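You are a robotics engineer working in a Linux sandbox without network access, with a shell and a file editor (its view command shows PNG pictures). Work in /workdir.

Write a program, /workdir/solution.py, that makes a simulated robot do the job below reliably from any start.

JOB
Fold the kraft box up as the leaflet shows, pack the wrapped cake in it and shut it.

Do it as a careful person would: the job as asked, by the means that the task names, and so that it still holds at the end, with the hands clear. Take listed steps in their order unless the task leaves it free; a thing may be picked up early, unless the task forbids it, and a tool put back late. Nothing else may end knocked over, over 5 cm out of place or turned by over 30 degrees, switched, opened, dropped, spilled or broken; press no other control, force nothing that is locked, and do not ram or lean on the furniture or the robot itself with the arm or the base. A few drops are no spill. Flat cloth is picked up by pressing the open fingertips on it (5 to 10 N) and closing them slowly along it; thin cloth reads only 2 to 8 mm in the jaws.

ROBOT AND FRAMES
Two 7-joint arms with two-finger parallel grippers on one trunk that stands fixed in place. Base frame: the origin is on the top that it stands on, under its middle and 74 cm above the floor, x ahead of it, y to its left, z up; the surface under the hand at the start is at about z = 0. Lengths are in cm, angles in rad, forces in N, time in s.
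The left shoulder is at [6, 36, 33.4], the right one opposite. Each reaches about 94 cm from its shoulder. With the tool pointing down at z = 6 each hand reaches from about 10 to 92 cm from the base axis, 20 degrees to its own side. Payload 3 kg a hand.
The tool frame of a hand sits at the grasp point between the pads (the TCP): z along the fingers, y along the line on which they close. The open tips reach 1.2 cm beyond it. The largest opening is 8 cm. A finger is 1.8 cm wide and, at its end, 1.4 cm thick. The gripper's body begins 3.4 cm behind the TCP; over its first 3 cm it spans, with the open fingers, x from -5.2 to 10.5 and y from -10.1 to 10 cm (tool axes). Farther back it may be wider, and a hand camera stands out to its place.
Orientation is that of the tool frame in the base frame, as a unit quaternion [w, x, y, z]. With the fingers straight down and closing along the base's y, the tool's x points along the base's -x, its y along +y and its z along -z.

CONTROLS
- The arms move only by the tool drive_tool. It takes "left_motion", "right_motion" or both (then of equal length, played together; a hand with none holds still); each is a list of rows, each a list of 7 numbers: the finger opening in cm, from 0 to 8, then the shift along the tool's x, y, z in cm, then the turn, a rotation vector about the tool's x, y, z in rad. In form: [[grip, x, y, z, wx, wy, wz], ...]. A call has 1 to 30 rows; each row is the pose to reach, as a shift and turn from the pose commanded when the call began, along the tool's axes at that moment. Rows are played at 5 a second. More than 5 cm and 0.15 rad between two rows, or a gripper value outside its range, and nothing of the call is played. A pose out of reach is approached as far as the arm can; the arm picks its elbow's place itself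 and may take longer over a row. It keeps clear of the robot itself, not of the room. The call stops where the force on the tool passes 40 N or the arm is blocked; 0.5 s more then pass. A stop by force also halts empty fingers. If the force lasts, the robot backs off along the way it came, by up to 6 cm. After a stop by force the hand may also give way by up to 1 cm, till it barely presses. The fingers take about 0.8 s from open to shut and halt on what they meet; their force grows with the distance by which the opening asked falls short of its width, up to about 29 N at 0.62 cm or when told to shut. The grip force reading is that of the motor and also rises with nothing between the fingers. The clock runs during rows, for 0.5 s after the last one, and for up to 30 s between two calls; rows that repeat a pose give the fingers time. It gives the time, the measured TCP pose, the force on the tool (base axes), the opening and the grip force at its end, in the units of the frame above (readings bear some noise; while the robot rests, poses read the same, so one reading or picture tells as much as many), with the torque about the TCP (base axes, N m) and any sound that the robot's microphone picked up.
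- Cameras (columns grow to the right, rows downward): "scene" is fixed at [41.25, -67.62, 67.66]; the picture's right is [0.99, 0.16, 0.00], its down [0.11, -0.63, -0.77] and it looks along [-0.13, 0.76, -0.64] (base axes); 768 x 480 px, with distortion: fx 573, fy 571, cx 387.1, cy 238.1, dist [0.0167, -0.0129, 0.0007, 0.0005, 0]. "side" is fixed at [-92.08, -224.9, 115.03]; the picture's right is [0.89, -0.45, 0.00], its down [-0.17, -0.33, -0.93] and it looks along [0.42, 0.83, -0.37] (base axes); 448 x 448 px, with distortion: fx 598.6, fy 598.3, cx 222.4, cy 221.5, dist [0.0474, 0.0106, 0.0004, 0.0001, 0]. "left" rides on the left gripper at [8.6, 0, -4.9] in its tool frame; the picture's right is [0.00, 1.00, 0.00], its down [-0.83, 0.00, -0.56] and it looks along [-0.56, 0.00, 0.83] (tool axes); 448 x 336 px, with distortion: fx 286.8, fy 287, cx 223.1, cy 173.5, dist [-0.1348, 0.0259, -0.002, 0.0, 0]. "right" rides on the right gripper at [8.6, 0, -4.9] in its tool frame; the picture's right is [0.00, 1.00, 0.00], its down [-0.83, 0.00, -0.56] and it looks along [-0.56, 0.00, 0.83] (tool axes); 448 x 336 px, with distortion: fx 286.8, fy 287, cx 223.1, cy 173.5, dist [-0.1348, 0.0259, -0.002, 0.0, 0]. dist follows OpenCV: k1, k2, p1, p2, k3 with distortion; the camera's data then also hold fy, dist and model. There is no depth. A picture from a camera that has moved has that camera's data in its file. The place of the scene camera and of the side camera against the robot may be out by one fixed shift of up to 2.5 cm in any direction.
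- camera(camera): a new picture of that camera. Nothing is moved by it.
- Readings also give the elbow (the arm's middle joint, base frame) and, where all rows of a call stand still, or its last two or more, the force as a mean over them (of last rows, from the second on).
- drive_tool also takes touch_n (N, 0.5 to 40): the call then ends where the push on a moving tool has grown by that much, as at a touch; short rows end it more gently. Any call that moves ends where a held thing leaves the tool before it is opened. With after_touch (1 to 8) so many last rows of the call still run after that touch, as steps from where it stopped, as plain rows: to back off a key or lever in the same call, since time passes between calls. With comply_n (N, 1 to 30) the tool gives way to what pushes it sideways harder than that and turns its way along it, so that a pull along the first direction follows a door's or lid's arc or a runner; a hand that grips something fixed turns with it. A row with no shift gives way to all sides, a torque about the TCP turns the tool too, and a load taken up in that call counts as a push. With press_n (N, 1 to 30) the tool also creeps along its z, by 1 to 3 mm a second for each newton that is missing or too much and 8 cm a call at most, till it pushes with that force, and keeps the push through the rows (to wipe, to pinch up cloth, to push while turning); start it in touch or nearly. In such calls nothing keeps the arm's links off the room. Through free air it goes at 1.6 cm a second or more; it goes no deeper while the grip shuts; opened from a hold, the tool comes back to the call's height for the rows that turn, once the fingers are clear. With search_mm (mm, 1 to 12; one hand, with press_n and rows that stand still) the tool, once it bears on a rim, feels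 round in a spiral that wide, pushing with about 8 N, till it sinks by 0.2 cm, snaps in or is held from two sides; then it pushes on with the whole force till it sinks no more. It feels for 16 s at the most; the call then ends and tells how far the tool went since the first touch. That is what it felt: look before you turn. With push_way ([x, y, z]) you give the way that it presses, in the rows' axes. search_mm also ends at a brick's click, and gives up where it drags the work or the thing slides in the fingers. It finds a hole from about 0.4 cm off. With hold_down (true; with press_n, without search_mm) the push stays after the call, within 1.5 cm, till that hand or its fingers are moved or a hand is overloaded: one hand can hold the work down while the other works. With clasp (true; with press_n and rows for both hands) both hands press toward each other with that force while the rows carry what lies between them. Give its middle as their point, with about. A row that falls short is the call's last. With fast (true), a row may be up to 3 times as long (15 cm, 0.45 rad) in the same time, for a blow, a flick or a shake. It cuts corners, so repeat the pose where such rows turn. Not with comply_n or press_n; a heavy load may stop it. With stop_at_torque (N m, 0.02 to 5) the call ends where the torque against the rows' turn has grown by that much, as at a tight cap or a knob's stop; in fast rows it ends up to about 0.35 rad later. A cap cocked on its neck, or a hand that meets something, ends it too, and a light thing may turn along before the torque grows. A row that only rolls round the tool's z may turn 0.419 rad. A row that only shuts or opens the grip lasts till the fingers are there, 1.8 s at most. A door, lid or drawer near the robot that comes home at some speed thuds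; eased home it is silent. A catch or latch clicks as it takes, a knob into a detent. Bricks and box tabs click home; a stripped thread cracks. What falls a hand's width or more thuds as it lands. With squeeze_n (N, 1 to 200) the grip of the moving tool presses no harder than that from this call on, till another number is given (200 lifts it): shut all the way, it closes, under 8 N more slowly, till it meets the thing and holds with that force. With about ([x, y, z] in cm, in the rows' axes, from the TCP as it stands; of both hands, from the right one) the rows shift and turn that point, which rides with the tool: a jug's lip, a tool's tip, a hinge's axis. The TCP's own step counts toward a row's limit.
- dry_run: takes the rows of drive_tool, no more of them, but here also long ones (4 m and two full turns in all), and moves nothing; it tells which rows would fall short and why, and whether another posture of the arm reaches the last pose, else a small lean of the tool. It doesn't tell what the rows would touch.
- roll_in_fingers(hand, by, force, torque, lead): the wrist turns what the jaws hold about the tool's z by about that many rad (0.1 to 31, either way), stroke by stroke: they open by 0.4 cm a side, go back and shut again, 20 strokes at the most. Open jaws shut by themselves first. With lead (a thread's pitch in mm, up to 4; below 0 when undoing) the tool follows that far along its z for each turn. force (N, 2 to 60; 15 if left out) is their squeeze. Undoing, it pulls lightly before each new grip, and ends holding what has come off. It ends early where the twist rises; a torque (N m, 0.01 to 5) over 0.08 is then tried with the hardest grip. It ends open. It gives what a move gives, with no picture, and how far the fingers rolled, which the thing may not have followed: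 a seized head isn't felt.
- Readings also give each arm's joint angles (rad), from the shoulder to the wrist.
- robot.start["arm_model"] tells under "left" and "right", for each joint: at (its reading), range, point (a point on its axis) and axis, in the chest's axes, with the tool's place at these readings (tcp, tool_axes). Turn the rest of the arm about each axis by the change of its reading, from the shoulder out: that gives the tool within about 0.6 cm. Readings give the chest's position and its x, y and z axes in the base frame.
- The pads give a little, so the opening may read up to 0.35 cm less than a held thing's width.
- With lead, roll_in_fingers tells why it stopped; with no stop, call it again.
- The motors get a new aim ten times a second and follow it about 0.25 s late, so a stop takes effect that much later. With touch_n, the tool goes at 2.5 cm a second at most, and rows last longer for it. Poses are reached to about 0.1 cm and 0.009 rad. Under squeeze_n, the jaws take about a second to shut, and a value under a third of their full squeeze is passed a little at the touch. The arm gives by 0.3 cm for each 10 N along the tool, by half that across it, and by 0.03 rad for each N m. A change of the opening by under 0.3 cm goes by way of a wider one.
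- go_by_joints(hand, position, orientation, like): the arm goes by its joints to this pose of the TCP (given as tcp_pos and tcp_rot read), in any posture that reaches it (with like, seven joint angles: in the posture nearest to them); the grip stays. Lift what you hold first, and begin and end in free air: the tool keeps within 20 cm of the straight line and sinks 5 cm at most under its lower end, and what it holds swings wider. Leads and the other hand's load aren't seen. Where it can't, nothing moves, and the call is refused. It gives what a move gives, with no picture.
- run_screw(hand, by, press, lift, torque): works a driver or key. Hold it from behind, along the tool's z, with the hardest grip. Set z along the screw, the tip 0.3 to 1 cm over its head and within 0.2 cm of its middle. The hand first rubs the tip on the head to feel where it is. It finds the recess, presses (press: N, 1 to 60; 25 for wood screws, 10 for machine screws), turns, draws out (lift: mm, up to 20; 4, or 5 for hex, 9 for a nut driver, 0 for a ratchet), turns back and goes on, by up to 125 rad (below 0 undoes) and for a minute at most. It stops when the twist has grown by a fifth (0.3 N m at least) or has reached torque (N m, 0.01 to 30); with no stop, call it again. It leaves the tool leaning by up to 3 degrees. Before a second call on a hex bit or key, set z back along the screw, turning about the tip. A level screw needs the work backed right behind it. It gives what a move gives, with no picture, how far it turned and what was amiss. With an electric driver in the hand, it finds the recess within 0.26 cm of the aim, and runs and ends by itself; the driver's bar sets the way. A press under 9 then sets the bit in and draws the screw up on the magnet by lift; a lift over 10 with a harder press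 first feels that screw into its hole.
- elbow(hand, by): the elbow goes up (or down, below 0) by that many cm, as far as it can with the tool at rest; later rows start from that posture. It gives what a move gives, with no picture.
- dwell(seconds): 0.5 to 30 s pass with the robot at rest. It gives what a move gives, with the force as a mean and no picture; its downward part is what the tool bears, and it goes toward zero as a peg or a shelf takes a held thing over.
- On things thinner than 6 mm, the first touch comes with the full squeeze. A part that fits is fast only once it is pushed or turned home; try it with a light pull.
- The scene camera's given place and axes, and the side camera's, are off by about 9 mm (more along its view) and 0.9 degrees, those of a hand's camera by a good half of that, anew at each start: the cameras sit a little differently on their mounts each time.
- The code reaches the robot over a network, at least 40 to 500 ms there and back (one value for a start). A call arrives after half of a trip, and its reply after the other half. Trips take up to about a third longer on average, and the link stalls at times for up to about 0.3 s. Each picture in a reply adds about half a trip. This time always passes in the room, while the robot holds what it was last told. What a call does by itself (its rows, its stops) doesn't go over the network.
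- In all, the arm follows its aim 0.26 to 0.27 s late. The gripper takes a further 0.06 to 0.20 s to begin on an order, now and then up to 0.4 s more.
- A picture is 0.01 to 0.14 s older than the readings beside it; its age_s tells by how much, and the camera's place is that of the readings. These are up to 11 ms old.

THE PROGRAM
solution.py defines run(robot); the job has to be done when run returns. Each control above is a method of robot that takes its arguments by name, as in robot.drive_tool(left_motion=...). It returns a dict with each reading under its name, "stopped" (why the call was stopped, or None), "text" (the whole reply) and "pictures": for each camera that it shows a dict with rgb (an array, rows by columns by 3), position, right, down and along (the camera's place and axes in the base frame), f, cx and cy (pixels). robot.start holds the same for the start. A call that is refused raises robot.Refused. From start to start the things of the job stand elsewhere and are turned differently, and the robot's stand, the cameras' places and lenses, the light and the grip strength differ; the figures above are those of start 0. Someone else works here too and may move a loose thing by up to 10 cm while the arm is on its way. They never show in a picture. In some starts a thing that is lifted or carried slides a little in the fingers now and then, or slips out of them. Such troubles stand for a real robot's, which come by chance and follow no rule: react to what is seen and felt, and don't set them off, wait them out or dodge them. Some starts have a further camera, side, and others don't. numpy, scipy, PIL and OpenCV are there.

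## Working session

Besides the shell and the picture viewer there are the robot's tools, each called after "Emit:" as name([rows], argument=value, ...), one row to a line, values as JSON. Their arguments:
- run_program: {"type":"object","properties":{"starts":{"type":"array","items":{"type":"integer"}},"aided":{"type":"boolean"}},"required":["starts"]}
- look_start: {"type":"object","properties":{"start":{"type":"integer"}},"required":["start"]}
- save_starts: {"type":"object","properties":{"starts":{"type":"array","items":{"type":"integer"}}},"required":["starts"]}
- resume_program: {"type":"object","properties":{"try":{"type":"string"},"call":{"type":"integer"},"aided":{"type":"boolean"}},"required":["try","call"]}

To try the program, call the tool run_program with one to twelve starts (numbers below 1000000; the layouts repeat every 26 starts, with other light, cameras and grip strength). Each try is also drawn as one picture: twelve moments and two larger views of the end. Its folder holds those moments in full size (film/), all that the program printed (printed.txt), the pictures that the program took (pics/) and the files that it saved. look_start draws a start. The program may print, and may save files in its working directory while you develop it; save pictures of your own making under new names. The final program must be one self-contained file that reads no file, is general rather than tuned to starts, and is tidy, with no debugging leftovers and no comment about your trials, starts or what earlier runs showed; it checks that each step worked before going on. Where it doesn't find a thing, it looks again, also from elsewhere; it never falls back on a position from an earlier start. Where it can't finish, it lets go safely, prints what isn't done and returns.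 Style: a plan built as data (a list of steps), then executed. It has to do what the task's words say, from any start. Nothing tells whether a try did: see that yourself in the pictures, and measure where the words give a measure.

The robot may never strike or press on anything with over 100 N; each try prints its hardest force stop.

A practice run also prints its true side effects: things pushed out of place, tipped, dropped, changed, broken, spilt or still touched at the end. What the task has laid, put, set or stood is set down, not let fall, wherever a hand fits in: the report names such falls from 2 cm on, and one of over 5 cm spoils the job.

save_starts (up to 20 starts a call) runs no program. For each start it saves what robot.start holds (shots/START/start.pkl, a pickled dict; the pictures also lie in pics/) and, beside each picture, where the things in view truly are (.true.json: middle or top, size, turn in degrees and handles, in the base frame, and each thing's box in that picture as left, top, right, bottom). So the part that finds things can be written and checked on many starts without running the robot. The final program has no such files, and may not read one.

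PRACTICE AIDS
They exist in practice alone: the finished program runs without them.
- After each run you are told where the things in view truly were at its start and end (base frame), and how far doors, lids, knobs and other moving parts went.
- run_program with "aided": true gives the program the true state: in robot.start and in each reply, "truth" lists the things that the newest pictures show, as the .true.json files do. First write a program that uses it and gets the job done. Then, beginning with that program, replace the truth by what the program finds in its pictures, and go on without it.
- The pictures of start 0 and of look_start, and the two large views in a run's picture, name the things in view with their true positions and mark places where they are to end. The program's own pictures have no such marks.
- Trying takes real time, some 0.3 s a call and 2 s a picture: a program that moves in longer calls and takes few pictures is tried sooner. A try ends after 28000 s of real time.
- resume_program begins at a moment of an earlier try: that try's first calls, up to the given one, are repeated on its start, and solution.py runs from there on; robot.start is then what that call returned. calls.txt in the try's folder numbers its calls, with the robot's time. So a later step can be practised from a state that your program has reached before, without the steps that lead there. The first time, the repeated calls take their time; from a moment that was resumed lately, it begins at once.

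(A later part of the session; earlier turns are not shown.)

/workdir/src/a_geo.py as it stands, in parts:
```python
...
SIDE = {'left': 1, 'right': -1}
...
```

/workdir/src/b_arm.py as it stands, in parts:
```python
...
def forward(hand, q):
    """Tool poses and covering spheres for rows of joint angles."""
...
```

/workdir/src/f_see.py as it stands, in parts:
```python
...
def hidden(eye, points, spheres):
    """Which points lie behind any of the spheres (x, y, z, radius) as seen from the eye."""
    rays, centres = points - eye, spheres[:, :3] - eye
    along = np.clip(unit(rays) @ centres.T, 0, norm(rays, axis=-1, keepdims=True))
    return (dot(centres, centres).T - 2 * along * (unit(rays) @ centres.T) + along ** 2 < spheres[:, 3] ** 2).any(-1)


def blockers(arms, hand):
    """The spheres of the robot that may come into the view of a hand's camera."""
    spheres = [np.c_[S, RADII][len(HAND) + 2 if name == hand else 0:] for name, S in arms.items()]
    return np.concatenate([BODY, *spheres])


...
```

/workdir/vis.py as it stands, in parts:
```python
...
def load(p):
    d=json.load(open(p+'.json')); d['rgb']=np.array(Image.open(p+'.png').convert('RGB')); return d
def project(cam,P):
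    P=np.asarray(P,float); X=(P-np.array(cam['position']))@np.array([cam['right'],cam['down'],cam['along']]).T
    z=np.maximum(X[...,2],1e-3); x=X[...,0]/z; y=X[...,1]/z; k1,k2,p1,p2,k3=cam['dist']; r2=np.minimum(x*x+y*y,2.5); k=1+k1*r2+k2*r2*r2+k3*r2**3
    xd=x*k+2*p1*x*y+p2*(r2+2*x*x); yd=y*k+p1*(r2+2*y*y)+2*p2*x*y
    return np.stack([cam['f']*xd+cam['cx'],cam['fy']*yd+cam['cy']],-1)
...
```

```bash
cd /workdir && cat src/f_see.py src/g_run.py
```

```text
# ---------------------------------------------------------------- pictures

LENS_AT, LENS = vec(8.6, 0, -4.9), np.c_[vec(0, 1, 0), vec(-0.829, 0, -0.559), vec(-0.559, 0, 0.829)]
BODY = np.array(
    [(x, 0, z, 5.6) for x in (0, -7) for z in (3, 8)] + [(-0.4 * (z - 8), 0, z, 3.2) for z in range(12, 90, 4)]
    + [(x, 36 * s, z, 9.8) for s in BOTH for x in (-1, 6) for z in (3, 9)]
    + [(6, 36 * s, z, 8.5) for s in BOTH for z in (17, 25, 33)])


def hidden(eye, points, spheres):
    """Which points lie behind any of the spheres (x, y, z, radius) as seen from the eye."""
    rays, centres = points - eye, spheres[:, :3] - eye
    along = np.clip(unit(rays) @ centres.T, 0, norm(rays, axis=-1, keepdims=True))
    return (dot(centres, centres).T - 2 * along * (unit(rays) @ centres.T) + along ** 2 < spheres[:, 3] ** 2).any(-1)


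def blockers(arms, hand):
    """The spheres of the robot that may come into the view of a hand's camera."""
    spheres = [np.c_[S, RADII][len(HAND) + 2 if name == hand else 0:] for name, S in arms.items()]
    return np.concatenate([BODY, *spheres])


def viewpoints(target, distances):
    """Tool poses that aim a hand's camera at a target from above."""
    for yaw, tilt, distance in product(range(0, 360, 20), (-20, 0, 17, 32), distances):
        R = yawed(rad(yaw)) @ tool(-UP, EU) @ turn(rad(tilt) * EV)
        yield target - R @ (LENS_AT + distance * LENS @ vec(0, -0.1, 1)), R


def in_sight(p, R, points, spheres):
    """Which points a hand's camera sees from a tool pose."""
    eye = p + R @ LENS_AT
    x, y, z = ((points - eye) @ R @ LENS).T
    return (abs(x) < 0.8 * z) & (y > -0.6 * z) & (y < 0.35 * z) & ~hidden(eye, points, spheres)


class Job:
    """The state of the work: the box's place and creases, and which hand holds it how."""

    def __init__(self, robot):
        self.rig = Rig(robot)
        self.state, self.held, self.carrying = {}, None, False
        self.room, self.place = Room(), None
        self.random = np.random.default_rng(0)

    def world(self, way, place=None):
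        return *posed(self.place if place is None else place, *way[:2]), way[2]

    # ---- free moves

    def path_room(self, hand, corners):
        """Room along straight runs in joint space."""
        q = np.concatenate([np.linspace(a, b, 3 + int(norm(b - a) / 0.12)) for a, b in zip(corners, corners[1:])])
        p, R, S = forward(hand, q)
        other = self.rig.spheres(OTHER[hand])
        if self.carrying:
            S[:, :2] = (p + (CAKE_GRIP - 2) * R[..., 2])[:, None] + vec(4.5, -4.5)[:, None] * R[:, None, :, 0]
        gap = np.minimum.reduce([body_gap(S, SIDE[hand]), self.room.things_gap(S), self.card().query(S)[0] - 0.5, S[..., 2]]) - RADII
        gap[:, :2] -= self.carrying * (3.3 - RADII[:2])
        return np.minimum(gap[:, :-2].min(-1), arm_gap(S, other))

    def travel(self, hand, way):
        """Bring a free hand to a waypoint in the base frame, clear of everything."""
        start, goal = self.rig.measured(hand), way
        q0, q1 = self.rig.reading(hand, 'joint angles'), posture(hand, *goal[:2])[0]

        def stop(p, R):
            q, spare, _ = posture(hand, p, R)
            return [(p, R, q)] if spare > 0 else None

        def detour():
            share = self.random.random()
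            p, R, _ = forward(hand, (q0 + share * (q1 - q0))[None] * [1, 1, 0, 1, 1, 1, 1])
            return stop(p[0] + self.random.normal(0, 7, 3) + 9 * UP, R[0])

        rise, drop = (stop(p + 8 * UP - 5 * R[:, 2], R) for p, R, _ in (start, goal))
        options = [[], rise, drop, rise and drop and rise + drop]
        options += [detour() for _ in range(20)] + [(rise or []) + (detour() or []) + (drop or []) for _ in range(40)]
        best = -np.inf, None
        for stops in (o for o in options if o is not None):
            room = self.path_room(hand, [q0, *(s[2] for s in stops), q1])
            score = room.min() - min(2.5, room[0], room[-1])
            if score > best[0]:
                best = score, stops
            if score > -0.3:
                break
        DEBUG.log('   travel', hand, 'stops', len(best[1]), 'score %.1f' % best[0])
        for q in [*(s[2] for s in best[1]), q1]:
            self.rig.jump(hand, q)
        if abs(self.rig.aim[hand][2] - way[2]) > 0.01:
            self.rig.go({hand: [way]})

    def park(self, hand):
        way = park_way(hand)
        if norm(self.rig.measured(hand)[0] - way[0]) > 1:
            self.travel(hand, (*way[:2], self.rig.aim[hand][2]))

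    # ---- looking

    def arms(self):
        return {hand: self.rig.spheres(hand) for hand in SIDE}

    def best_view(self, hands, points, distances, others=()):
        """The hand and pose that show most of the points, from a new side and without a long way."""
        arms, card, options = self.arms(), self.card(), []
        p, R = map(np.array, zip(*viewpoints(points.mean(0), distances)))
        for hand in hands:
            room, S, q = self.room.arm_room(hand, p, R)
            room = np.minimum.reduce([room, arm_gap(S, arms[OTHER[hand]], RADII + SWAY), (card.query(S)[0] - RADII).min(-1) - 1])
            way = norm(q - self.rig.reading(hand, 'joint angles'), axis=1)
            for i in np.flatnonzero((room > 2) & (p[:, 0] > 4)):
                seen = in_sight(p[i], R[i], points, blockers({**arms, hand: S[i]}, hand)).mean()
                novel = min([norm(rotvec(R[i].T @ other)) for other in others], default=0)
                options.append((seen - 0.03 * way[i] + 0.25 * min(novel, 1.6), hand, i))
        if not options:
            raise Failed('there is no free place to look from')
        _, hand, i = max(options)
        return hand, (p[i], R[i], 8)

    def snap(self, hand):
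        picture = self.rig.call('camera', camera=hand)['pictures'][hand]
        DEBUG.view(self, hand, picture)

    def look(self, hands, points, distances=(28, 36), others=()):
        hand, way = self.best_view(hands, points, distances, others)
        self.travel(hand, way)
        self.snap(hand)
        return way[1]

    def survey(self):
        """Look over the whole table."""
        for hand in SIDE:
            p, R, _ = self.rig.aim[hand]
            self.rig.go({hand: [(vec(*p[:2], 38), R, 8)]})
        for hand in SIDE:
            self.park(hand)
        patch = np.array([(x, y, 0) for x in range(-20, 21, 8) for y in range(-20, 21, 8)])
        for hand, s in SIDE.items():
            for centre in ((50, 14 * s, 6), (14, 62 * s, 0), (18, 14 * s, 0), (-22, 14 * s, 6)):
                self.look([hand], patch + centre, (42, 52, 65))
            self.park(hand)

    # ---- holding and sliding the box

    def press(self, hand, way, force, stay=True):
        self.rig.go({hand: [shifted(way, 0.7 * UP)]})
        self.rig.resync(hand)
        self.rig.play({hand: [shifted(way, -0.4 * UP)]}, step=0.2, touch_n=4)
        self.bear(hand, force, stay, 1)

    def bear(self, hand, force, stay=True, rows=8):
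        down = (self.rig.aim[hand][1].T @ -UP).tolist()
        self.rig.play({hand: [self.rig.aim[hand]] * rows}, press_n=force, push_way=down, hold_down=stay)
        self.rig.resync(hand)

    def pinch_path(self, grasp):
        """The waypoints from a free flap to the flap as it is held; the first has the jaws at a slant that they can take."""
        flap, held = grasp[0], while_held(self.state, grasp[0])
        free = {name: self.state.get(name, 0) for name in held}
        slope = sum(free.values())
        near = {**free, flap: free[flap] + np.clip(slope, 62, 105) - slope}
        path = [pinch_way({n: near[n] + k * (held[n] - near[n]) for n in held}, *grasp) for k in np.linspace(0, 1, 5)]
        return [self.world(way) for way in [(pinch_way(free, *grasp)[0], *path[0][1:]), *path]]

    def take(self, hand, grasp):
        if grasp in PRESSES:
            way = self.world(press_way(*grasp))
            self.travel(hand, shifted(way, 7 * UP))
            self.press(hand, way, 7, stay=False)
        else:
            first, *path = self.pinch_path(grasp)
            wide = 3 if grasp[0] == 'front' and 'cake' in self.state else 5
            self.travel(hand, backed(first, 7, wide))
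            self.rig.go({hand: [shifted(first, 0, wide)]})
            self.rig.go({hand: [first]}, squeeze_n=4)
            DEBUG.state(self, 'take1', hand)
            self.rig.go({hand: path}, step=1)
            self.rig.settle(hand, path[-1])
            self.rig.go({hand: path[-1:]}, squeeze_n=200)
            DEBUG.state(self, 'take3', hand)
        self.held = hand, grasp

    def release(self):
        if self.held:
            (hand, grasp), self.held = self.held, None
            if grasp not in PRESSES:
                path = self.pinch_path(grasp)[:0:-1]
                self.rig.go({hand: path + [shifted(path[-1], 0, 2 if 'cake' in self.state else 4)] * 3})
            self.rig.go({hand: [backed(self.rig.aim[hand], 8)]})

    def slide(self, legs):
        for (hand, grasp), places in legs:
            if self.held != (hand, grasp):
                self.release()
                self.park(OTHER[hand])
                self.find_box()
                self.take(hand, grasp)
            if len(places) > 1:
                self.park(OTHER[hand])
                p, R, opening = self.rig.aim[hand]
                Z = yawed(self.place[2]).T
                way = Z @ (p - self.place * [1, 1, 0]), Z @ R, opening
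                if grasp in PRESSES:
                    path = [self.world(way, self.place + 1.15 * (place - self.place)) for place in places[1:]]
                    self.rig.go({hand: path}, step=0.8, press_n=7, push_way=(R.T @ -UP).tolist())
                    self.rig.resync(hand)
                else:
                    self.rig.go({hand: [self.world(way, place) for place in places[1:]]})
                self.place = places[-1]
            DEBUG.state(self, 'slid')
            if grasp in PRESSES:
                self.release()
                return

    # ---- folds

    def arrange(self, build, choices, workers=SIDE):
        """Slide the box to where a fold can be done, and take the hold that it needs."""
        for n in range(5):
            self.find_box()
            jobs = variants(build, self.state, *choices)
            job, worker, legs, _, spare = choose(Routes(self.room, self.place, self.state, self.held), jobs, 1 + 3 * n, workers)
            DEBUG.log('==', build.__name__, worker, job['choice'], 'spare %.1f' % spare,
                      [(g, (p[-1] * [1, 1, 57.3]).round()) for g, p in legs])
            self.slide(legs)
            if not job['grasp']:
                self.release()
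            if not any(len(places) > 1 for _, places in legs):
                break
        if not job['grasp']:
            for hand in SIDE:
                self.park(hand)
        elif not any('work' in paths for _, paths, _ in job['moves']):
            self.park(worker)
        return job, worker

    def card(self):
        return cKDTree(-99 * UP[None] if self.place is None else placed(self.place, card_points(self.state)))

    def cake_way(self, grip, place):
        """The waypoint of a grip on the cake, which stands on its tray or on the table."""
        on_tray = block_gap(place * [1, 1, 0], self.room.tray, TRAY) < 0
        return shifted(self.world(cake_grip(*grip), place), on_tray * TRAY_FLOOR * UP)

    def pick_cake(self, hand, grip):
        way = self.cake_way(grip, self.room.cake)
        self.park(OTHER[hand])
        self.travel(hand, backed(way, 7))
        DEBUG.look(self, hand)
        self.rig.go({hand: [way]})
        self.rig.go({hand: [shifted(way, 0, 0)]}, squeeze_n=14)
        DEBUG.state(self, 'cake', hand)
        self.rig.go({hand: [shifted(way, 3 * UP, 0)]}, step=1)
        DEBUG.state(self, 'lifted', hand)
        self.room, self.carrying = self.room.without_cake(), True

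    def shift_cake(self, second):
        """Bring the cake to where a hand can take it upright."""
        room, card = self.room.without_cake(), self.card()
        spare, hand, grip = best_grip(room, card, self.room.cake, SIDE, True)
        place = resting_place(room, card, self.room.cake, hand, grip, second)
        DEBUG.log('shift cake', spare, hand, grip, place * [1, 1, 57.3])
        self.pick_cake(hand, grip)
        way = shifted(self.cake_way(grip, place), 0, 0)
        self.travel(hand, shifted(way, 3.5 * UP))
        self.act('touch', {hand: [shifted(way, 1 * UP), shifted(way, -0.8 * UP)]}, force=4)
        self.act('open', {hand: [shifted(way, 0, 8)]})
        self.rig.go({hand: [backed(self.rig.aim[hand], 7)]})
        self.room.cake = place
        DEBUG.state(self, 'shifted', hand)

    def pack(self, build, choices):
        def upright(hand):
            return best_grip(self.room.without_cake(), self.card(), self.room.cake, [hand], False)

        job, hand = self.arrange(build, choices, [hand for hand in SIDE if upright(hand)[0] > 1] or SIDE)
        if upright(hand)[0] < 1:
            self.shift_cake(hand)
        self.pick_cake(*upright(hand)[1:])
        self.execute(job, hand)

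    def perform(self, build, *choices):
        if build is lower_cake:
            return self.pack(build, choices)
        self.execute(*self.arrange(build, choices))

    def execute(self, job, worker, first=0):
        hands = {'work': worker, 'hold': OTHER[worker]}
        for k, (kind, paths, options) in list(enumerate(job['moves']))[first:]:
            DEBUG.mark(self, (job['choice'], worker, k))
            paths = {hands[role]: [self.world(way) for way in path] for role, path in paths.items()}
            self.act(kind, paths, **options)
            DEBUG.state(self, kind, next(iter(paths), worker))
        self.state = {**self.state, **job['after']}
        DEBUG.look(self)

    def act(self, kind, paths, seconds=0, force=0, step=4.0):
        hand, path = next(iter(paths.items()), (None, None))
        if kind == 'enter':
            self.travel(hand, path[0])
            DEBUG.look(self, hand)
        elif kind == 'go':
            self.rig.go(paths, step=step)
        elif kind == 'settle':
            for way in path:
                self.rig.settle(hand, way)
        elif kind == 'press':
            self.press(hand, path[0], 27)
        elif kind == 'bear':
            self.bear(hand, force, False)
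        elif kind == 'lift':
            self.rig.go({hand: [shifted(self.rig.aim[hand], 2.5 * UP)] * 2})
            self.rig.resync(hand)
        elif kind == 'pinch':
            self.rig.go({hand: [shifted(path[0], 0, self.rig.aim[hand][2])]}, step=1)
            self.rig.go(paths, squeeze_n=force)
        elif kind == 'touch':
            self.rig.play(paths, step=0.25, touch_n=force)
        elif kind == 'open':
            self.rig.resync(hand)
            self.rig.go({hand: [shifted(self.rig.aim[hand], 0.05 * UP, path[0][2])]}, squeeze_n=200)
            self.carrying = False
        elif kind == 'click':
            before = self.rig.clicks
            for force in (14, 20, 26):
                self.rig.go({hand: [shifted(path[0], 0.2 * UP, 0.1)] * 4}, squeeze_n=200)
                DEBUG.state(self, 'squeezed', hand)
                self.rig.go({hand: [path[0]] * 2})
                self.rig.play({hand: [shifted(path[0], -1.3 * UP)]}, step=0.15, touch_n=force)
                self.rig.resync(hand)
                if self.rig.clicks >= before + 2:
                    break
            if self.rig.clicks == before:
                raise Failed('the tabs did not click')
        elif kind == 'wait':
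            self.rig.call('dwell', seconds=seconds)


TUCK_HOLDS = PINCHES['tuck']
PLAN = [
    *[(lift_flap, ('tuck', 'front'), (-4, 0, 4), BOTH, (0, 50, -50), BOTH, (10, 25))] * 2,
    (raise_walls, TUCK_HOLDS, (-3.5, 3.5), BOTH),
    *[(turn_ear, TUCK_HOLDS, ('front', 'back'), BOTH, BOTH)] * 4,
    *[(roll_side, TUCK_HOLDS, BOTH, BOTH)] * 2,
    (lower_cake, BOTH),
    *[(fold_wing, TUCK_HOLDS, BOTH, BOTH)] * 2,
    (shut_lid, BOTH)]
```

```bash
cd /workdir && cat src/x_dev.py t_a.py t_s.py mk2.py vis.py lay.py ed.py show.sh last.sh
```

```text
import builtins, pickle
SHORT={'front wall':'F','back wall':'B','left front ear':'lfe','right front ear':'rfe','left back ear':'lbe','right back ear':'rbe','left outer wall':'lo','left wall top':'lt','left inner wall':'li','right outer wall':'ro','right wall top':'rt','right inner wall':'ri','lid':'L','left lid wing':'lw','right lid wing':'rw','tuck flap':'T'}
class Debug:
    def __init__(s): s.f=None; s.T={}; s.fresh={}; s.n=0; s.pics=True; s.M=[]; s.CK={}; s.step=0; s.Q=[]; s.V=[]; s.tag=''
    def log(s,*a):
        if s.f is None: s.f=open('log.txt','w')
        builtins.print(*a,file=s.f,flush=True)
    def reply(s,r,count=1):
        s.n+=count
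        if 'left_tcp_pos' in r: s.Q=s.Q[-1:]+[{h:list(r[h+'_joint angles']) for h in SIDE}]
        tr=r.get('truth') or []
        s.fresh={x['name']:x for x in (tr['things'] if isinstance(tr,dict) else tr)}; s.T.update(s.fresh)
        for l in r.get('text','').split('\n'):
            if l and 'as much as was asked' not in l and not l.startswith(('left_','right_','chest','time_s','right joints','left joints','truth','picture','stops so','hardest press','taken')): s.log('   !!',l[:200])
    def motion(s,rig,m,o):
        s.M.append((s.n,s.Q,m,o)); pickle.dump(s.M,open('motions.pkl','wb'))
    def mark(s,job,mid=None):
        s.CK[s.n]=pickle.dumps((job.place,job.state,job.held,job.rig.aim,job.room.__dict__,s.step,mid)); pickle.dump(s.CK,open('ck.pkl','wb'))
    def view(s,job,hand,picture,tag=None):
        s.V.append(dict(n=s.n,step=s.step,tag=tag or s.tag,hand=hand,pic={k:(cv2.imencode('.png',v)[1] if k=='rgb' else v) for k,v in picture.items()},last={k:v for k,v in job.rig.last.items() if k.startswith(('left_','right_'))},fresh=dict(s.fresh),T=dict(s.T),place=job.place,state=dict(job.state),held=job.held))
        with open('views.pkl','ab') as f: pickle.dump(s.V.pop(),f)
    def angles(s): return ' '.join('%s=%.0f'%(SHORT[n[10:]],x['now']) for n,x in sorted(s.fresh.items()) if n[10:] in SHORT and abs(x['now'])>0.7)
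    def state(s,job,tag,h=None):
        h=h or (job.held[0] if job.held else 'left'); Z=yawed(job.place[2]).T; g=job.rig
        b=s.fresh.get('kraft box')
        s.log('%3d %-6s'%(s.n,tag),h[0],(Z@(g.measured(h)[0]-job.place*[1,1,0])).round(1),'F',(Z@g.reading(h,'contact_force')).round(0),'g=%.2f'%g.measured(h)[2],'|',s.angles(),('box %s %s t%s'%(b['centre'],b.get('yaw'),b.get('tilt')) if b else ''),'t=%.0f'%g.last['time_s'],'q3',*['%.2f'%g.reading(k,'joint angles')[2] for k in SIDE],'gap %.1f'%arm_gap(*[posture(k,*g.measured(k)[:2])[2] for k in SIDE]),'real %.1f'%arm_gap(*[g.spheres(k) for k in SIDE]),'dev',*['%.1f'%norm(g.spheres(k)-posture(k,*g.measured(k)[:2])[2],axis=1).max() for k in SIDE])
    def look(s,job,h=None):
        if s.pics:
            for c in ([h] if h else ['scene']): job.rig.call('camera',camera=c)
            if not h: s.log('  ALL',' '.join('%s=%.0f'%(SHORT[n[10:]],x['now']) for n,x in sorted(s.T.items()) if n[10:] in SHORT and abs(x['now'])>0.7))
DEBUG=Debug()
def true_place(T):
    t=T['kraft box']; c=vec(*t['centre'][:2],0); yaw=rad(t['yaw']); best=0
    for n,at in (('lid',None),('tuck flap',None),('back wall',(0,HALF_V)),('front wall',(0,-HALF_V))):
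        x=T.get('kraft box '+n)
        if x and at is None and abs(x['pivot'][2]-0.1)<0.06 and n in [k[10:] for k in DEBUG.fresh]:
            d=vec(*x['pivot'])-c
            if norm(d)>best: best=norm(d); y2=np.arctan2(d[1],d[0])-np.pi/2
    if best and abs(wrap(y2-yaw))<0.02: yaw=y2
    return c+yaw*UP
NAME={'F':'front','B':'back','L':'lid','T':'tuck',**{a+b:(n,s) for a,s in (('l',-1),('r',1)) for b,n in (('fe','front ear'),('be','back ear'),('w','wing'),('o','outer'),('t','top'),('i','inner'))}}
def truth_find_box(self):
    for n,x in DEBUG.T.items():
        if n[10:] in SHORT and not self.held:
            k=NAME[SHORT[n[10:]]]
            if abs(x['now'])>4 or k in self.state: self.state[k]=round(x['now'])
    if self.held and self.state: return
    for c in ('scene','side','left','right'):
        if 'kraft box' in DEBUG.fresh: break
        try: self.rig.call('camera',camera=c)
        except self.rig.robot.Refused: pass
    if 'kraft box' in DEBUG.fresh:
        p=true_place(DEBUG.T); DEBUG.log('   find_box',(p*[1,1,57.3]).round(1),None if self.place is None else (self.place*[1,1,57.3]).round(1)); self.place=p
    else: DEBUG.log('   find_box: not in view')
def truth_room(job):
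    T=DEBUG.T; pl=lambda t:vec(t['centre'][0],t['centre'][1],rad(t['yaw'])); b=pl(T['kraft box']); c=pl(T['wrapped cake'])
    if abs(wrap(b[2]+np.pi/2))<1.2: return Room(c,c,pl(T['box leaflet']),(-6,70))
    return Room(c,c,vec(b[0]-44,b[1],rad(90)),(-42,35 if b[0]>18 else 29 if b[0]<10 else 31))
import base64
Job.find_box=truth_find_box
def run(robot):
    DEBUG.reply(robot.start,0); job=Job(robot); first=0; mid=None
    if CK:
        job.place,job.state,job.held,job.rig.aim,room,first,mid=pickle.loads(base64.b64decode(CK[0])); DEBUG.n=CK[1]
        job.room=Room.__new__(Room); job.room.__dict__.update(room)
        DEBUG.state(job,'resume')
    else: job.room=truth_room(job); job.find_box()
    try:
        for k,step in list(enumerate(PLAN))[first:]:
            DEBUG.step=k
            if mid:
                job.execute(dict(step[0](job.state,*mid[0]),choice=mid[0]),mid[1],mid[2] if CK[2] is None else CK[2]); mid=None
            else:
                DEBUG.mark(job); DEBUG.log('CK',DEBUG.n,'step',k); job.perform(*step)
    except Failed as e: DEBUG.log('FAILED',e); DEBUG.look(job)
def run(robot):
    DEBUG.reply(robot.start,0); job=Job(robot); DEBUG.tag='survey'
    try:
        job.survey(); job.room=truth_room(job); job.place=true_place(DEBUG.T); DEBUG.tag='calib'
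        pts=placed(job.place,card_points({}))
        for hand in SIDE:
            Rs=[]
            for d in ((34,42),(28,36),(22,28)): Rs.append(job.look([hand],pts,d,Rs))
            job.park(hand)
        DEBUG.tag='cake'
        pts=placed(job.room.cake,np.array([(u,v,5) for u in(-5,0,5) for v in(-8,0,8)]))
        job.look(SIDE,pts,(24,32))
    except Failed as e: DEBUG.log('FAILED',e)
import sys,glob,base64,pickle
# mk2.py main.py [run call [move index]]
s=''.join(open(f).read() for f in sorted(glob.glob('src/[a-x]_*.py')))+'\n'
a=sys.argv[2:]; ck=None
if a:
    C=pickle.load(open(glob.glob('runs/%s*/ck.pkl'%a[0])[0],'rb')); n=int(a[1])
    if n not in C: print(sorted(C))
    print(pickle.loads(C[n])[5:]); ck=base64.b64encode(C[n]).decode(),n,int(a[2]) if a[2:] else None
s+='CK=%r\n'%(ck,)+open(sys.argv[1]).read()
open('solution.py','w').write(s); compile(s,'solution.py','exec')
import numpy as np, cv2, json
from PIL import Image
def load(p):
    d=json.load(open(p+'.json')); d['rgb']=np.array(Image.open(p+'.png').convert('RGB')); return d
def project(cam,P):
    P=np.asarray(P,float); X=(P-np.array(cam['position']))@np.array([cam['right'],cam['down'],cam['along']]).T
    z=np.maximum(X[...,2],1e-3); x=X[...,0]/z; y=X[...,1]/z; k1,k2,p1,p2,k3=cam['dist']; r2=np.minimum(x*x+y*y,2.5); k=1+k1*r2+k2*r2*r2+k3*r2**3
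    xd=x*k+2*p1*x*y+p2*(r2+2*x*x); yd=y*k+p1*(r2+2*y*y)+2*p2*x*y
    return np.stack([cam['f']*xd+cam['cx'],cam['fy']*yd+cam['cy']],-1)
def ortho(cam,c,yaw,ur,vr,res=0.04,z=0.2):
    u=np.arange(ur[0],ur[1],res); v=np.arange(vr[1],vr[0],-res); U,V=np.meshgrid(u,v)
    P=np.stack([c[0]+U*np.cos(yaw)-V*np.sin(yaw),c[1]+U*np.sin(yaw)+V*np.cos(yaw),0*U+z],-1)
    m=project(cam,P).astype(np.float32)
    return cv2.remap(cam['rgb'],m[...,0],m[...,1],cv2.INTER_CUBIC)
import json,glob,numpy as np,cv2,pickle
L={}
for s in range(26):
    T={}
    for f in glob.glob(f'shots/{s}/pics/*.true.json'):
        for t in json.load(open(f))['things']: T[t['name']]=t
    L[s]={k:(v['centre'],v.get('size'),v.get('yaw')) for k,v in T.items() if k in('kraft box','wrapped cake','cake tray','box leaflet','red t-shirt','yellow t-shirt')}
pickle.dump(L,open('lay.pkl','wb'))
half=[(0,-13.3),(8.33,-13.1),(11.7,-12.9),(14,-11.5),(14,-6.3),(8.5,-6.2),(16.25,-6.1),(16.25,-5.7),(23.25,-5.7),(23.25,5.7),(16.25,5.7),(16.25,6.1),(8.5,6.2),(14,6.3),(14,11.5),(11.7,12.9),(8.33,13.1),(7.75,13.5),(11.5,15.2),(14.1,18.5),(14.1,22.6),(7.75,25),(7.3,25.3),(7.3,31.85)]
OUT=np.array(half+[(-u,v) for u,v in half[::-1]])
if __name__=='__main__':
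    k=2.0; W,H=int(110*k),int(150*k); S=np.full((H*4,W*7,3),255,np.uint8)
    for s in range(26):
        im=np.full((H,W,3),245,np.uint8); c=np.array(L[s]['wrapped cake'][0]); m=-np.sign(c[1])
        px=lambda P:np.int32(np.c_[(np.array(P)[:,0]+35)*k,(75-np.array(P)[:,1])*k])
        def poly(c,yaw,P,col):
            a=np.radians(yaw); R=np.array([[np.cos(a),-np.sin(a)],[np.sin(a),np.cos(a)]]); cv2.fillPoly(im,[px(np.array(P)@R.T+c[:2])],col)
        rect=lambda a,b:[(-a/2,-b/2),(a/2,-b/2),(a/2,b/2),(-a/2,b/2)]
        b=L[s]['kraft box']; poly(b[0],b[2],OUT,(110,170,220))
        t=L[s]['wrapped cake']; poly(t[0],t[2],rect(13,19),(60,140,40)); poly(t[0],t[2],rect(5.6,12.5),(20,60,140))
        if 'box leaflet' in L[s]: t=L[s]['box leaflet']; poly(t[0],t[2],rect(42,19.3),(160,160,160))
        for p,r in(((0,0),4.5),((6,36),8),((6,-36),8)): cv2.circle(im,tuple(map(int,px([p])[0])),int(r*k),(0,0,0),1)
        for p in((6,36),(6,-36)): cv2.circle(im,tuple(map(int,px([p])[0])),int(29*k),(200,120,120),1)
        cv2.line(im,*map(tuple,px([(31,-75),(31,75)]).tolist()),(0,0,255),1)
        cv2.putText(im,str(s),(3,16),0,0.6,(0,0,0),2); im[-1]=0; im[:,-1]=0
        S[s//7*H:s//7*H+H,s%7*W:s%7*W+W]=im
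    cv2.imwrite('/tmp/a.png',S)
def sub(f,a,b):
    s=open(f).read(); assert s.count(a)==1,(f,a,s.count(a)); open(f,'w').write(s.replace(a,b))
def between(f,a,b,new):
    s=open(f).read(); i=s.index(a); j=s.index(b,i+1) if b else len(s); open(f,'w').write(s[:i]+new+s[j:])
#!/bin/bash
# compact log of the newest run: show.sh [sed range]
./last.sh 230 | grep -v 'travel\|find_box\|enter\|settle\|take2\|take3\| wait ' | sed 's/ q3.*//; s/ t=[0-9]*//; s/ 0.1\]/]/; s/ t0$//; s/  */ /g; s/\([0-9]\)\.\([] ]\)/\1\2/g' | python3 -c "
import sys,re
last={};box=None
for l in sys.stdin:
    l=l.rstrip()
    if '|' in l:
        a,b=l.split('|',1); bx=b[b.index('box'):] if 'box' in b else box
        d=dict(re.findall(r'(\w+)=(-?\d+)',b)); ch=' '.join(k+'='+v for k,v in d.items() if abs(int(v)-int(last.get(k,0)))>1)
        for k,v in d.items():
            if abs(int(v)-int(last.get(k,0)))>1: last[k]=v
        l=a+'| '+ch+(' '+bx if bx!=box else ''); box=bx
    print(l)
" | sed -n "${1:-1,200}p"
#!/bin/bash
# prints the logs of the newest run
n=$(ls runs | sed 's/_.*//' | sort -n | tail -1); for d in runs/${n}_*; do echo "== $d"; sed 's/np.float64(\([-0-9.]*\))/\1/g' $d/log.txt | cut -c1-${1:-190}; tail -n 8 $d/printed.txt | cut -c1-200; done
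```

```bash
cd /workdir && ls runs/061_start40 runs/061_start40/film | head -50; cat runs/061_start40/calls.txt | cut -c1-260 | head; cat runs/061_start40/log.txt | head -20 | cut -c1-220; echo; cat runs/061_start50/calls.txt | cut -c1-260| head; cat runs/061_start50/log.txt | head -20| cut -c1-220; python3 -c "
import pickle
for s in range(26):
    r=pickle.load(open(f'shots/{s}/start.pkl','rb')); print(s,r['left_tcp_pos'],r['right_tcp_pos'],list(r['pictures']))
"
```

```text
runs/061_start40:
calls.txt
film
film.png
log.txt
motions.pkl
pics
printed.txt
solution.py

runs/061_start40/film:
00_0s.png
01_0s.png
02_0s.png
03_6s.png
04_6s.png
05_6s.png
06_6s.png
07_6s.png
08_6s.png
09_6s.png
10_6s.png
11_6s.png
1 1.0 s drive_tool
2 2.1 s drive_tool
3 3.6 s go_by_joints
4 5.6 s go_by_joints
   travel left stops 0 score 5.4
   travel right stops 1 score 0.0
   !! the right wrist leant on something, up to 70 N
   !! stopped (right hand): the arm was blocked; the commanded pose is now the measured one
FAILED an arm was stopped on its way

1 1.0 s drive_tool
2 2.3 s drive_tool
3 3.5 s go_by_joints
4 6.3 s go_by_joints
5 8.9 s go_by_joints
   travel left stops 0 score 5.4
   travel right stops 0 score 5.4
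   travel left stops 0 score 5.4
   !! the left wrist leant on something, up to 96 N
   !! stopped (left hand): the arm was blocked (hand on something outside); the commanded pose is now the measured one
FAILED an arm was stopped on its way
0 [55.55, 34.0, 29.71] [58.24, -7.57, 24.21] ['scene', 'right', 'left', 'side']
1 [48.53, -0.83, 32.57] [6.9, -77.97, 33.39] ['scene', 'right', 'left', 'side']
2 [56.32, -11.36, 27.54] [39.7, -48.63, 30.82] ['scene', 'right', 'left', 'side']
3 [54.74, 11.76, 24.5] [58.21, -38.35, 27.26] ['scene', 'right', 'left', 'side']
4 [56.02, -9.71, 31.36] [39.36, -54.43, 29.64] ['scene', 'right', 'left', 'side']
5 [6.89, 77.97, 32.06] [62.2, 6.55, 26.68] ['scene', 'right', 'left', 'side']
6 [6.88, 77.97, 30.97] [55.36, 8.43, 33.78] ['scene', 'right', 'left', 'side']
7 [54.88, -11.08, 31.36] [34.76, -49.21, 31.34] ['scene', 'right', 'left', 'side']
8 [6.87, 77.99, 33.44] [50.65, 8.71, 27.13] ['scene', 'right', 'left', 'side']
9 [49.25, 26.66, 26.79] [54.41, -22.88, 27.41] ['scene', 'right', 'left', 'side']
10 [60.45, -1.59, 29.61] [38.12, -39.33, 24.57] ['scene', 'right', 'left', 'side']
11 [55.75, -6.55, 33.3] [37.99, -54.41, 25.39] ['scene', 'right', 'left', 'side']
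12 [6.9, 77.98, 33.62] [58.75, 6.68, 28.78] ['scene', 'right', 'left', 'side']
13 [55.19, -9.3, 23.44] [6.9, -77.95, 34.2] ['scene', 'right', 'left', 'side']
14 [42.51, 54.41, 27.13] [48.47, 2.23, 31.77] ['scene', 'right', 'left', 'side']
15 [6.87, 77.97, 28.86] [48.41, 3.01, 30.08] ['scene', 'right', 'left', 'side']
16 [50.87, 37.42, 27.08] [68.07, -9.85, 24.77] ['scene', 'right', 'left', 'side']
17 [65.73, -4.01, 23.69] [43.74, -50.85, 23.69] ['scene', 'right', 'left', 'side']
18 [47.87, 47.13, 27.28] [48.51, 1.32, 25.92] ['scene', 'right', 'left', 'side']
19 [48.46, 2.3, 30.95] [45.62, -49.33, 32.13] ['scene', 'right', 'left', 'side']
20 [6.89, 77.98, 23.97] [66.03, 1.12, 30.41] ['scene', 'right', 'left', 'side']
21 [44.02, 43.61, 34.21] [61.55, -4.38, 27.94] ['scene', 'right', 'left', 'side']
22 [6.9, 77.99, 25.22] [55.45, 7.63, 32.19] ['scene', 'right', 'left', 'side']
23 [59.33, -6.58, 25.49] [41.75, -52.55, 27.8] ['scene', 'right', 'left', 'side']
24 [39.62, 44.43, 28.62] [48.5, 1.19, 25.92] ['scene', 'right', 'left', 'side']
25 [6.88, 77.99, 32.17] [63.71, 6.49, 27.3] ['scene', 'right', 'left', 'side']
```

View /workdir/runs/061_start40/film.png

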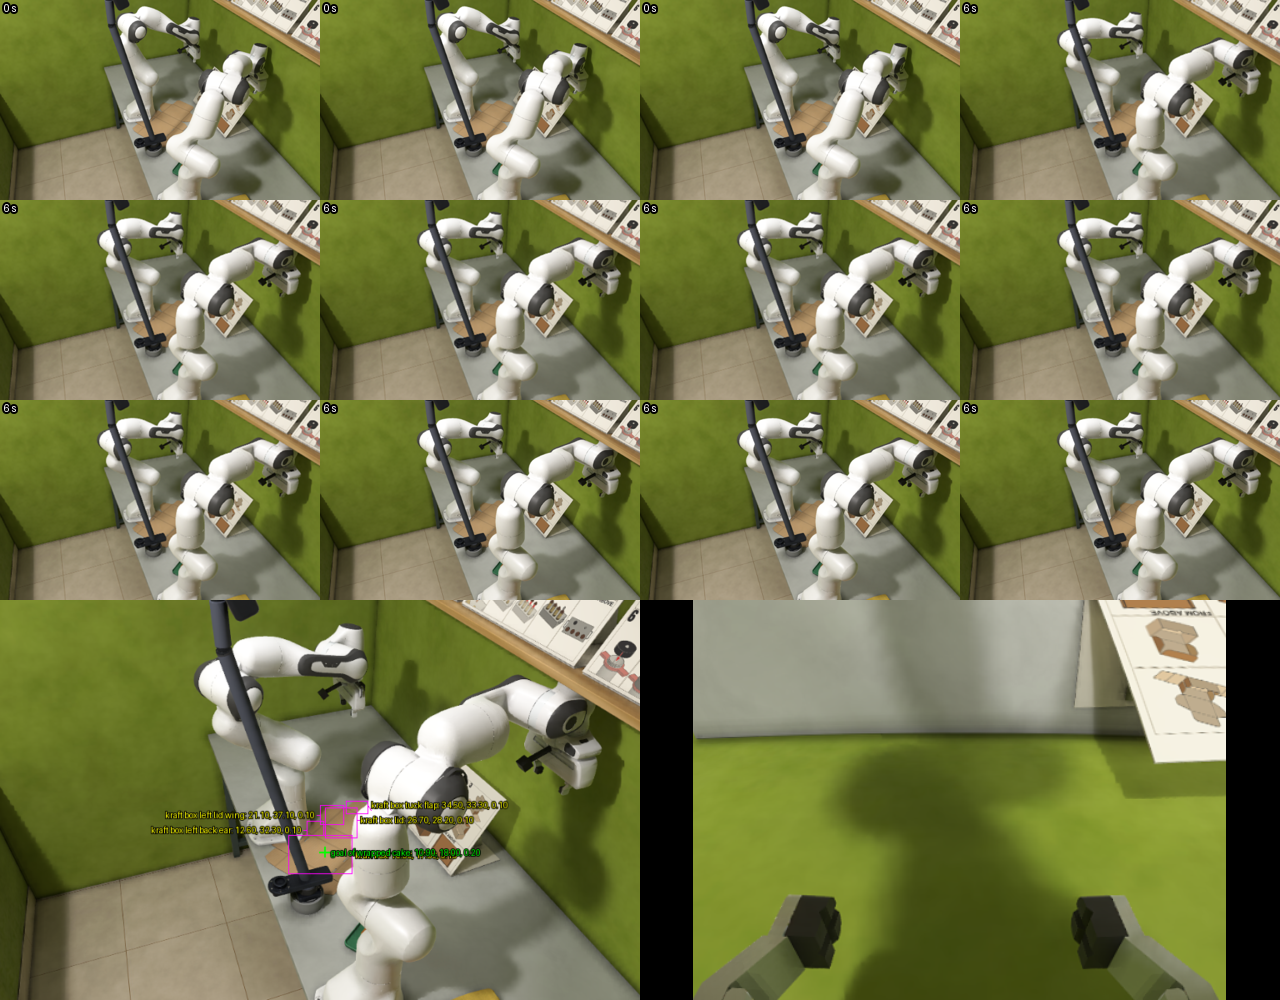

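View /workdir/runs/061_start50/film.png

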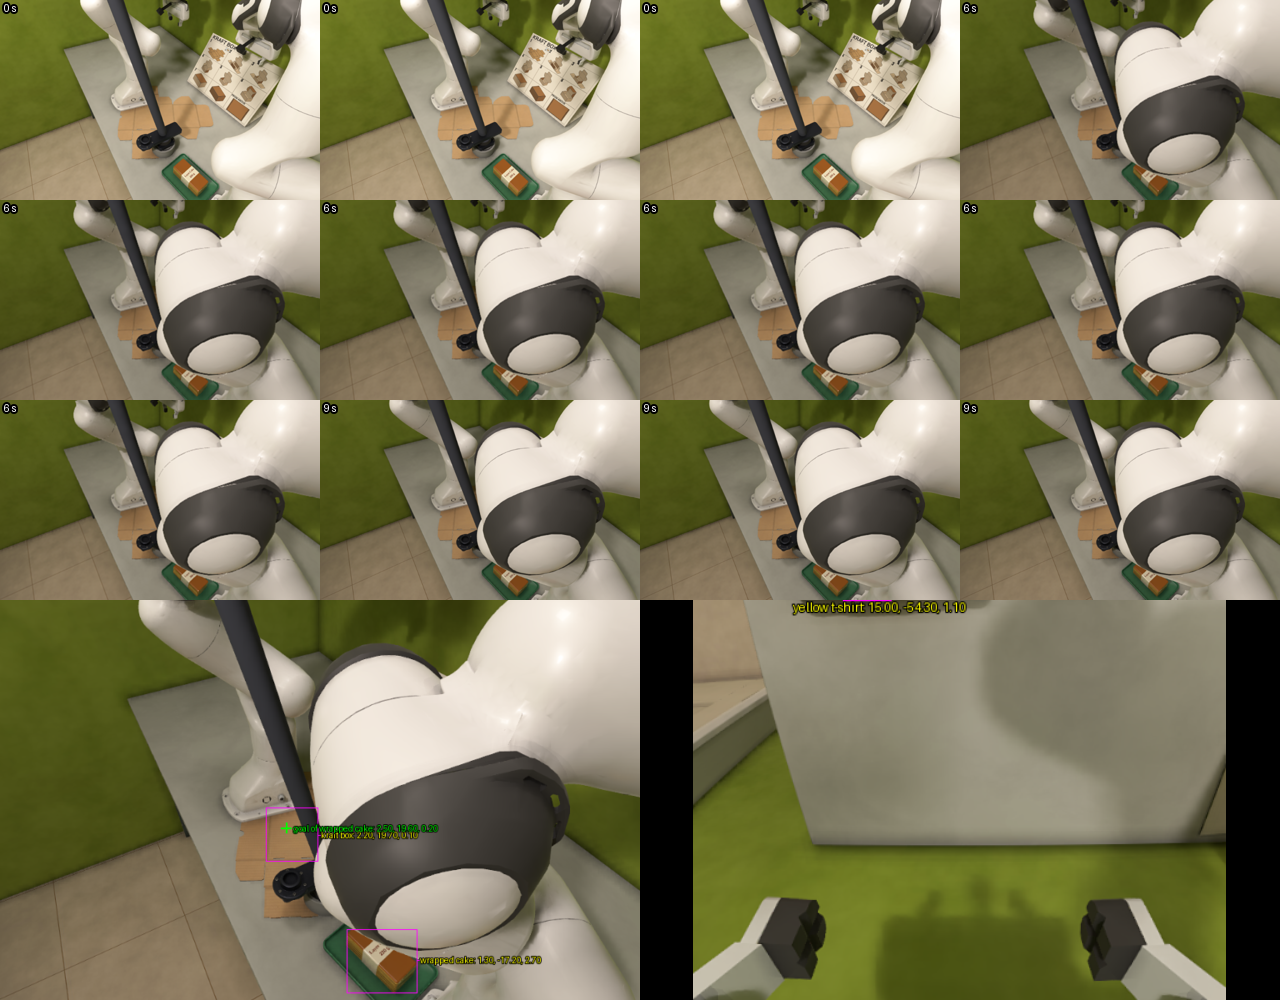

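```bash
cd /workdir && cat > vw.py <<'E'
import pickle,glob,numpy as np,cv2
from vis import project
def views(path):
    out=[]
    with open(path,'rb') as f:
        while 1:
            try: v=pickle.load(f)
            except EOFError: break
            v['pic']['rgb']=cv2.imdecode(v['pic']['rgb'],1); out.append(v)
    return out
def save(name,rgb): cv2.imwrite(name,np.ascontiguousarray(rgb[...,::-1]))
def sheet(ims,cols):
    h,w=ims[0].shape[:2]; ims=list(ims)+[0*ims[0]]*(-len(ims)%cols)
    return np.concatenate([np.concatenate(ims[i:i+cols],1) for i in range(0,len(ims),cols)])
E
python3 -c "
from vw import *
V=views('runs/061_start26/views.pkl'); print(len(V),V[0]['pic'].keys(),V[0]['T'].keys())
save('/tmp/a.png',sheet([cv2.resize(v['pic']['rgb'],None,fx=.8,fy=.8,interpolation=cv2.INTER_AREA) for v in V],4))
for v in V: print(v['tag'],v['hand'],np.round(v['pic']['position']),np.round(v['pic']['along'],2))
"; for d in runs/061*; do ls $d/views.pkl; done; ls runs/061_start50/pics; cat runs/061_start50/pics/*left*json | head -c 1500
```

```text
15 dict_keys(['position', 'right', 'down', 'along', 'f', 'cx', 'cy', 'fy', 'dist', 'model', 'age_s', 'rgb']) dict_keys(['kraft box', 'wrapped cake', 'kraft box inside', 'box leaflet', 'kraft box left lid wing', 'kraft box tuck flap', 'kraft box lid', 'kraft box left back ear', 'kraft box right lid wing', 'kraft box back wall', 'kraft box left inner wall', 'kraft box left wall top', 'yellow t-shirt', 'cake tray', 'red t-shirt'])
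survey left [34. 41. 64.] [ 0.28 -0.49 -0.82]
survey left [18. 61. 65.] [ 0.04 -0.01 -1.  ]
survey left [24. 25. 64.] [-0.15 -0.26 -0.96]
survey left [17. 14. 41.] [-0.81  0.   -0.59]
survey right [ 35. -41.  64.] [ 0.28  0.48 -0.83]
survey right [ 18. -61.  65.] [ 0.04  0.01 -1.  ]
survey right [ 24. -25.  64.] [-0.15  0.25 -0.96]
survey right [ 17. -14.  41.] [-0.81 -0.   -0.58]
calib left [19. 21. 42.] [ 0.05 -0.29 -0.95]
calib left [29. -2. 32.] [-0.28  0.49 -0.83]
calib left [40. 20. 19.] [-0.76 -0.28 -0.58]
calib right [ 36. -15.  28.] [-0.4   0.7  -0.59]
calib right [21. 20. 36.] [-0.05 -0.29 -0.96]
calib right [40. 20. 19.] [-0.76 -0.27 -0.59]
cake right [ 23. -26.  37.] [ 0.04 -0.01 -1.  ]
runs/061_start26/views.pkl
runs/061_start27/views.pkl
runs/061_start28/views.pkl
runs/061_start30/views.pkl
runs/061_start31/views.pkl
runs/061_start32/views.pkl
runs/061_start36/views.pkl
runs/061_start42/views.pkl
runs/061_start45/views.pkl
runs/061_start47/views.pkl
000_left.json
000_left.png
000_right.json
000_right.png
000_scene.json
000_scene.png
000_side.json
000_side.png
{"position": [27.29, 48.8, 35.61], "right": [0.0006, 1.0, 0.0001], "down": [0.8273, -0.0005, 0.5617], "along": [0.5617, -0.0003, -0.8273], "f": 286.8, "cx": 223.1, "cy": 173.5, "fy": 287.0, "dist": [-0.1348, 0.0259, -0.002, 0.0, 0], "model": "radial", "age_s": 0.039}ls: cannot access 'runs/061_start40/views.pkl': No such file or directory
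ls: cannot access 'runs/061_start50/views.pkl': No such file or directory
```

View /tmp/a.png

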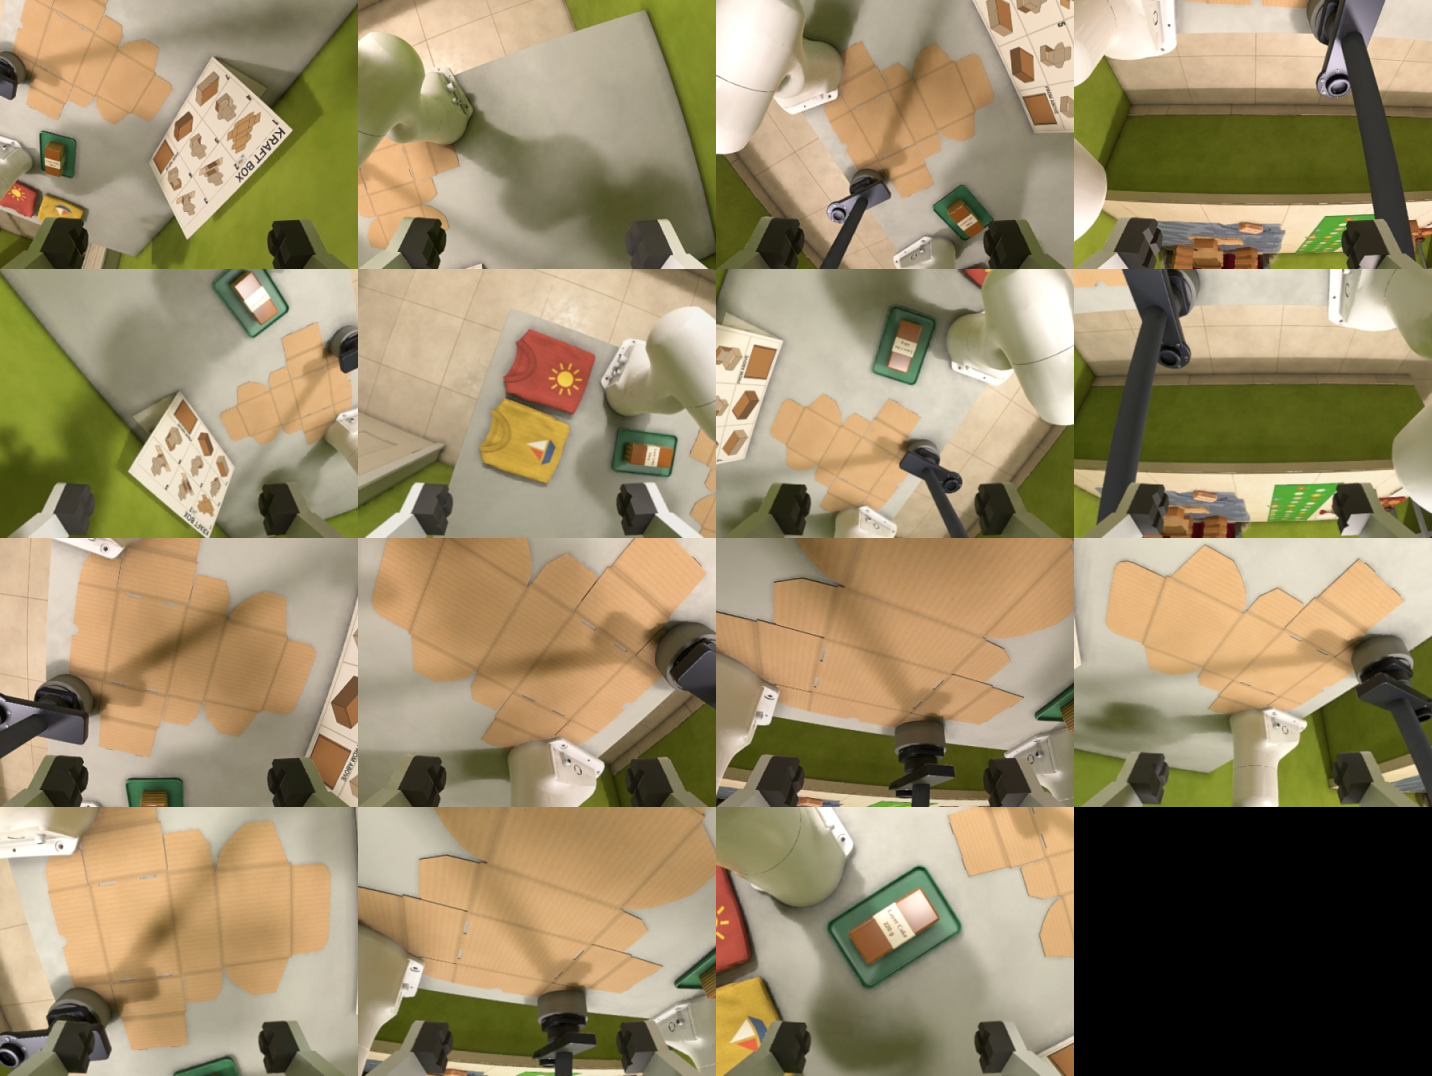

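```bash
cd /workdir && cat > v1.py <<'E'
import sys
from vw import *
exec(''.join(open('src/%s.py'%f).read() for f in ('a_geo','b_arm','c_ops','d_plan','e_rig','f_see')))
def mosaic(V,z=0,res=0.5):
    X,Y=np.meshgrid(np.arange(85,-55,-res),np.arange(120,-120,-res),indexing='ij'); P=np.stack([X,Y,0*X+z],-1)
    acc=[]
    for v in V:
        c=v['pic']; m=project(c,P).astype(np.float32); im=cv2.remap(c['rgb'],m[...,0],m[...,1],cv2.INTER_LINEAR).astype(np.float32)
        d=(P-c['position'])@np.array([c['right'],c['down'],c['along']]).T
        ok=(d[...,2]>1)&(abs(d[...,0])<.9*d[...,2])&(m[...,0]>2)&(m[...,0]<445)&(m[...,1]>2)&(m[...,1]<250)
        arms={h:forward(h,np.array(v['last'][h+'_joint angles'])[None])[2][0] for h in SIDE}
        ok&=~hidden(np.array(c['position']),P.reshape(-1,3),blockers(arms,v['hand'])).reshape(ok.shape)
        im[~ok]=np.nan; acc.append(im)
    M=np.nan_to_num(np.nanmedian(acc,0)).astype(np.uint8).copy()
    for x in range(80,-55,-20): cv2.line(M,(0,int((85-x)/res)),(8,int((85-x)/res)),(255,255,0)); cv2.putText(M,str(x),(10,int((85-x)/res)+4),0,.35,(255,255,0))
    for y in range(100,-101,-20): cv2.line(M,(int((120-y)/res),0),(int((120-y)/res),8),(255,255,0)); cv2.putText(M,str(y),(int((120-y)/res)-8,20),0,.35,(255,255,0))
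    return M
import warnings; warnings.simplefilter('ignore')
ims=[]
for d in sorted(glob.glob('runs/061*/views.pkl')):
    M=mosaic([v for v in views(d) if v['tag']=='survey']); cv2.putText(M,d[14:16],(440,270),0,.7,(255,255,255),2); ims.append(M)
save('/tmp/a.png',sheet(ims,3))
E
python3 v1.py
```

```text
(no output)
```

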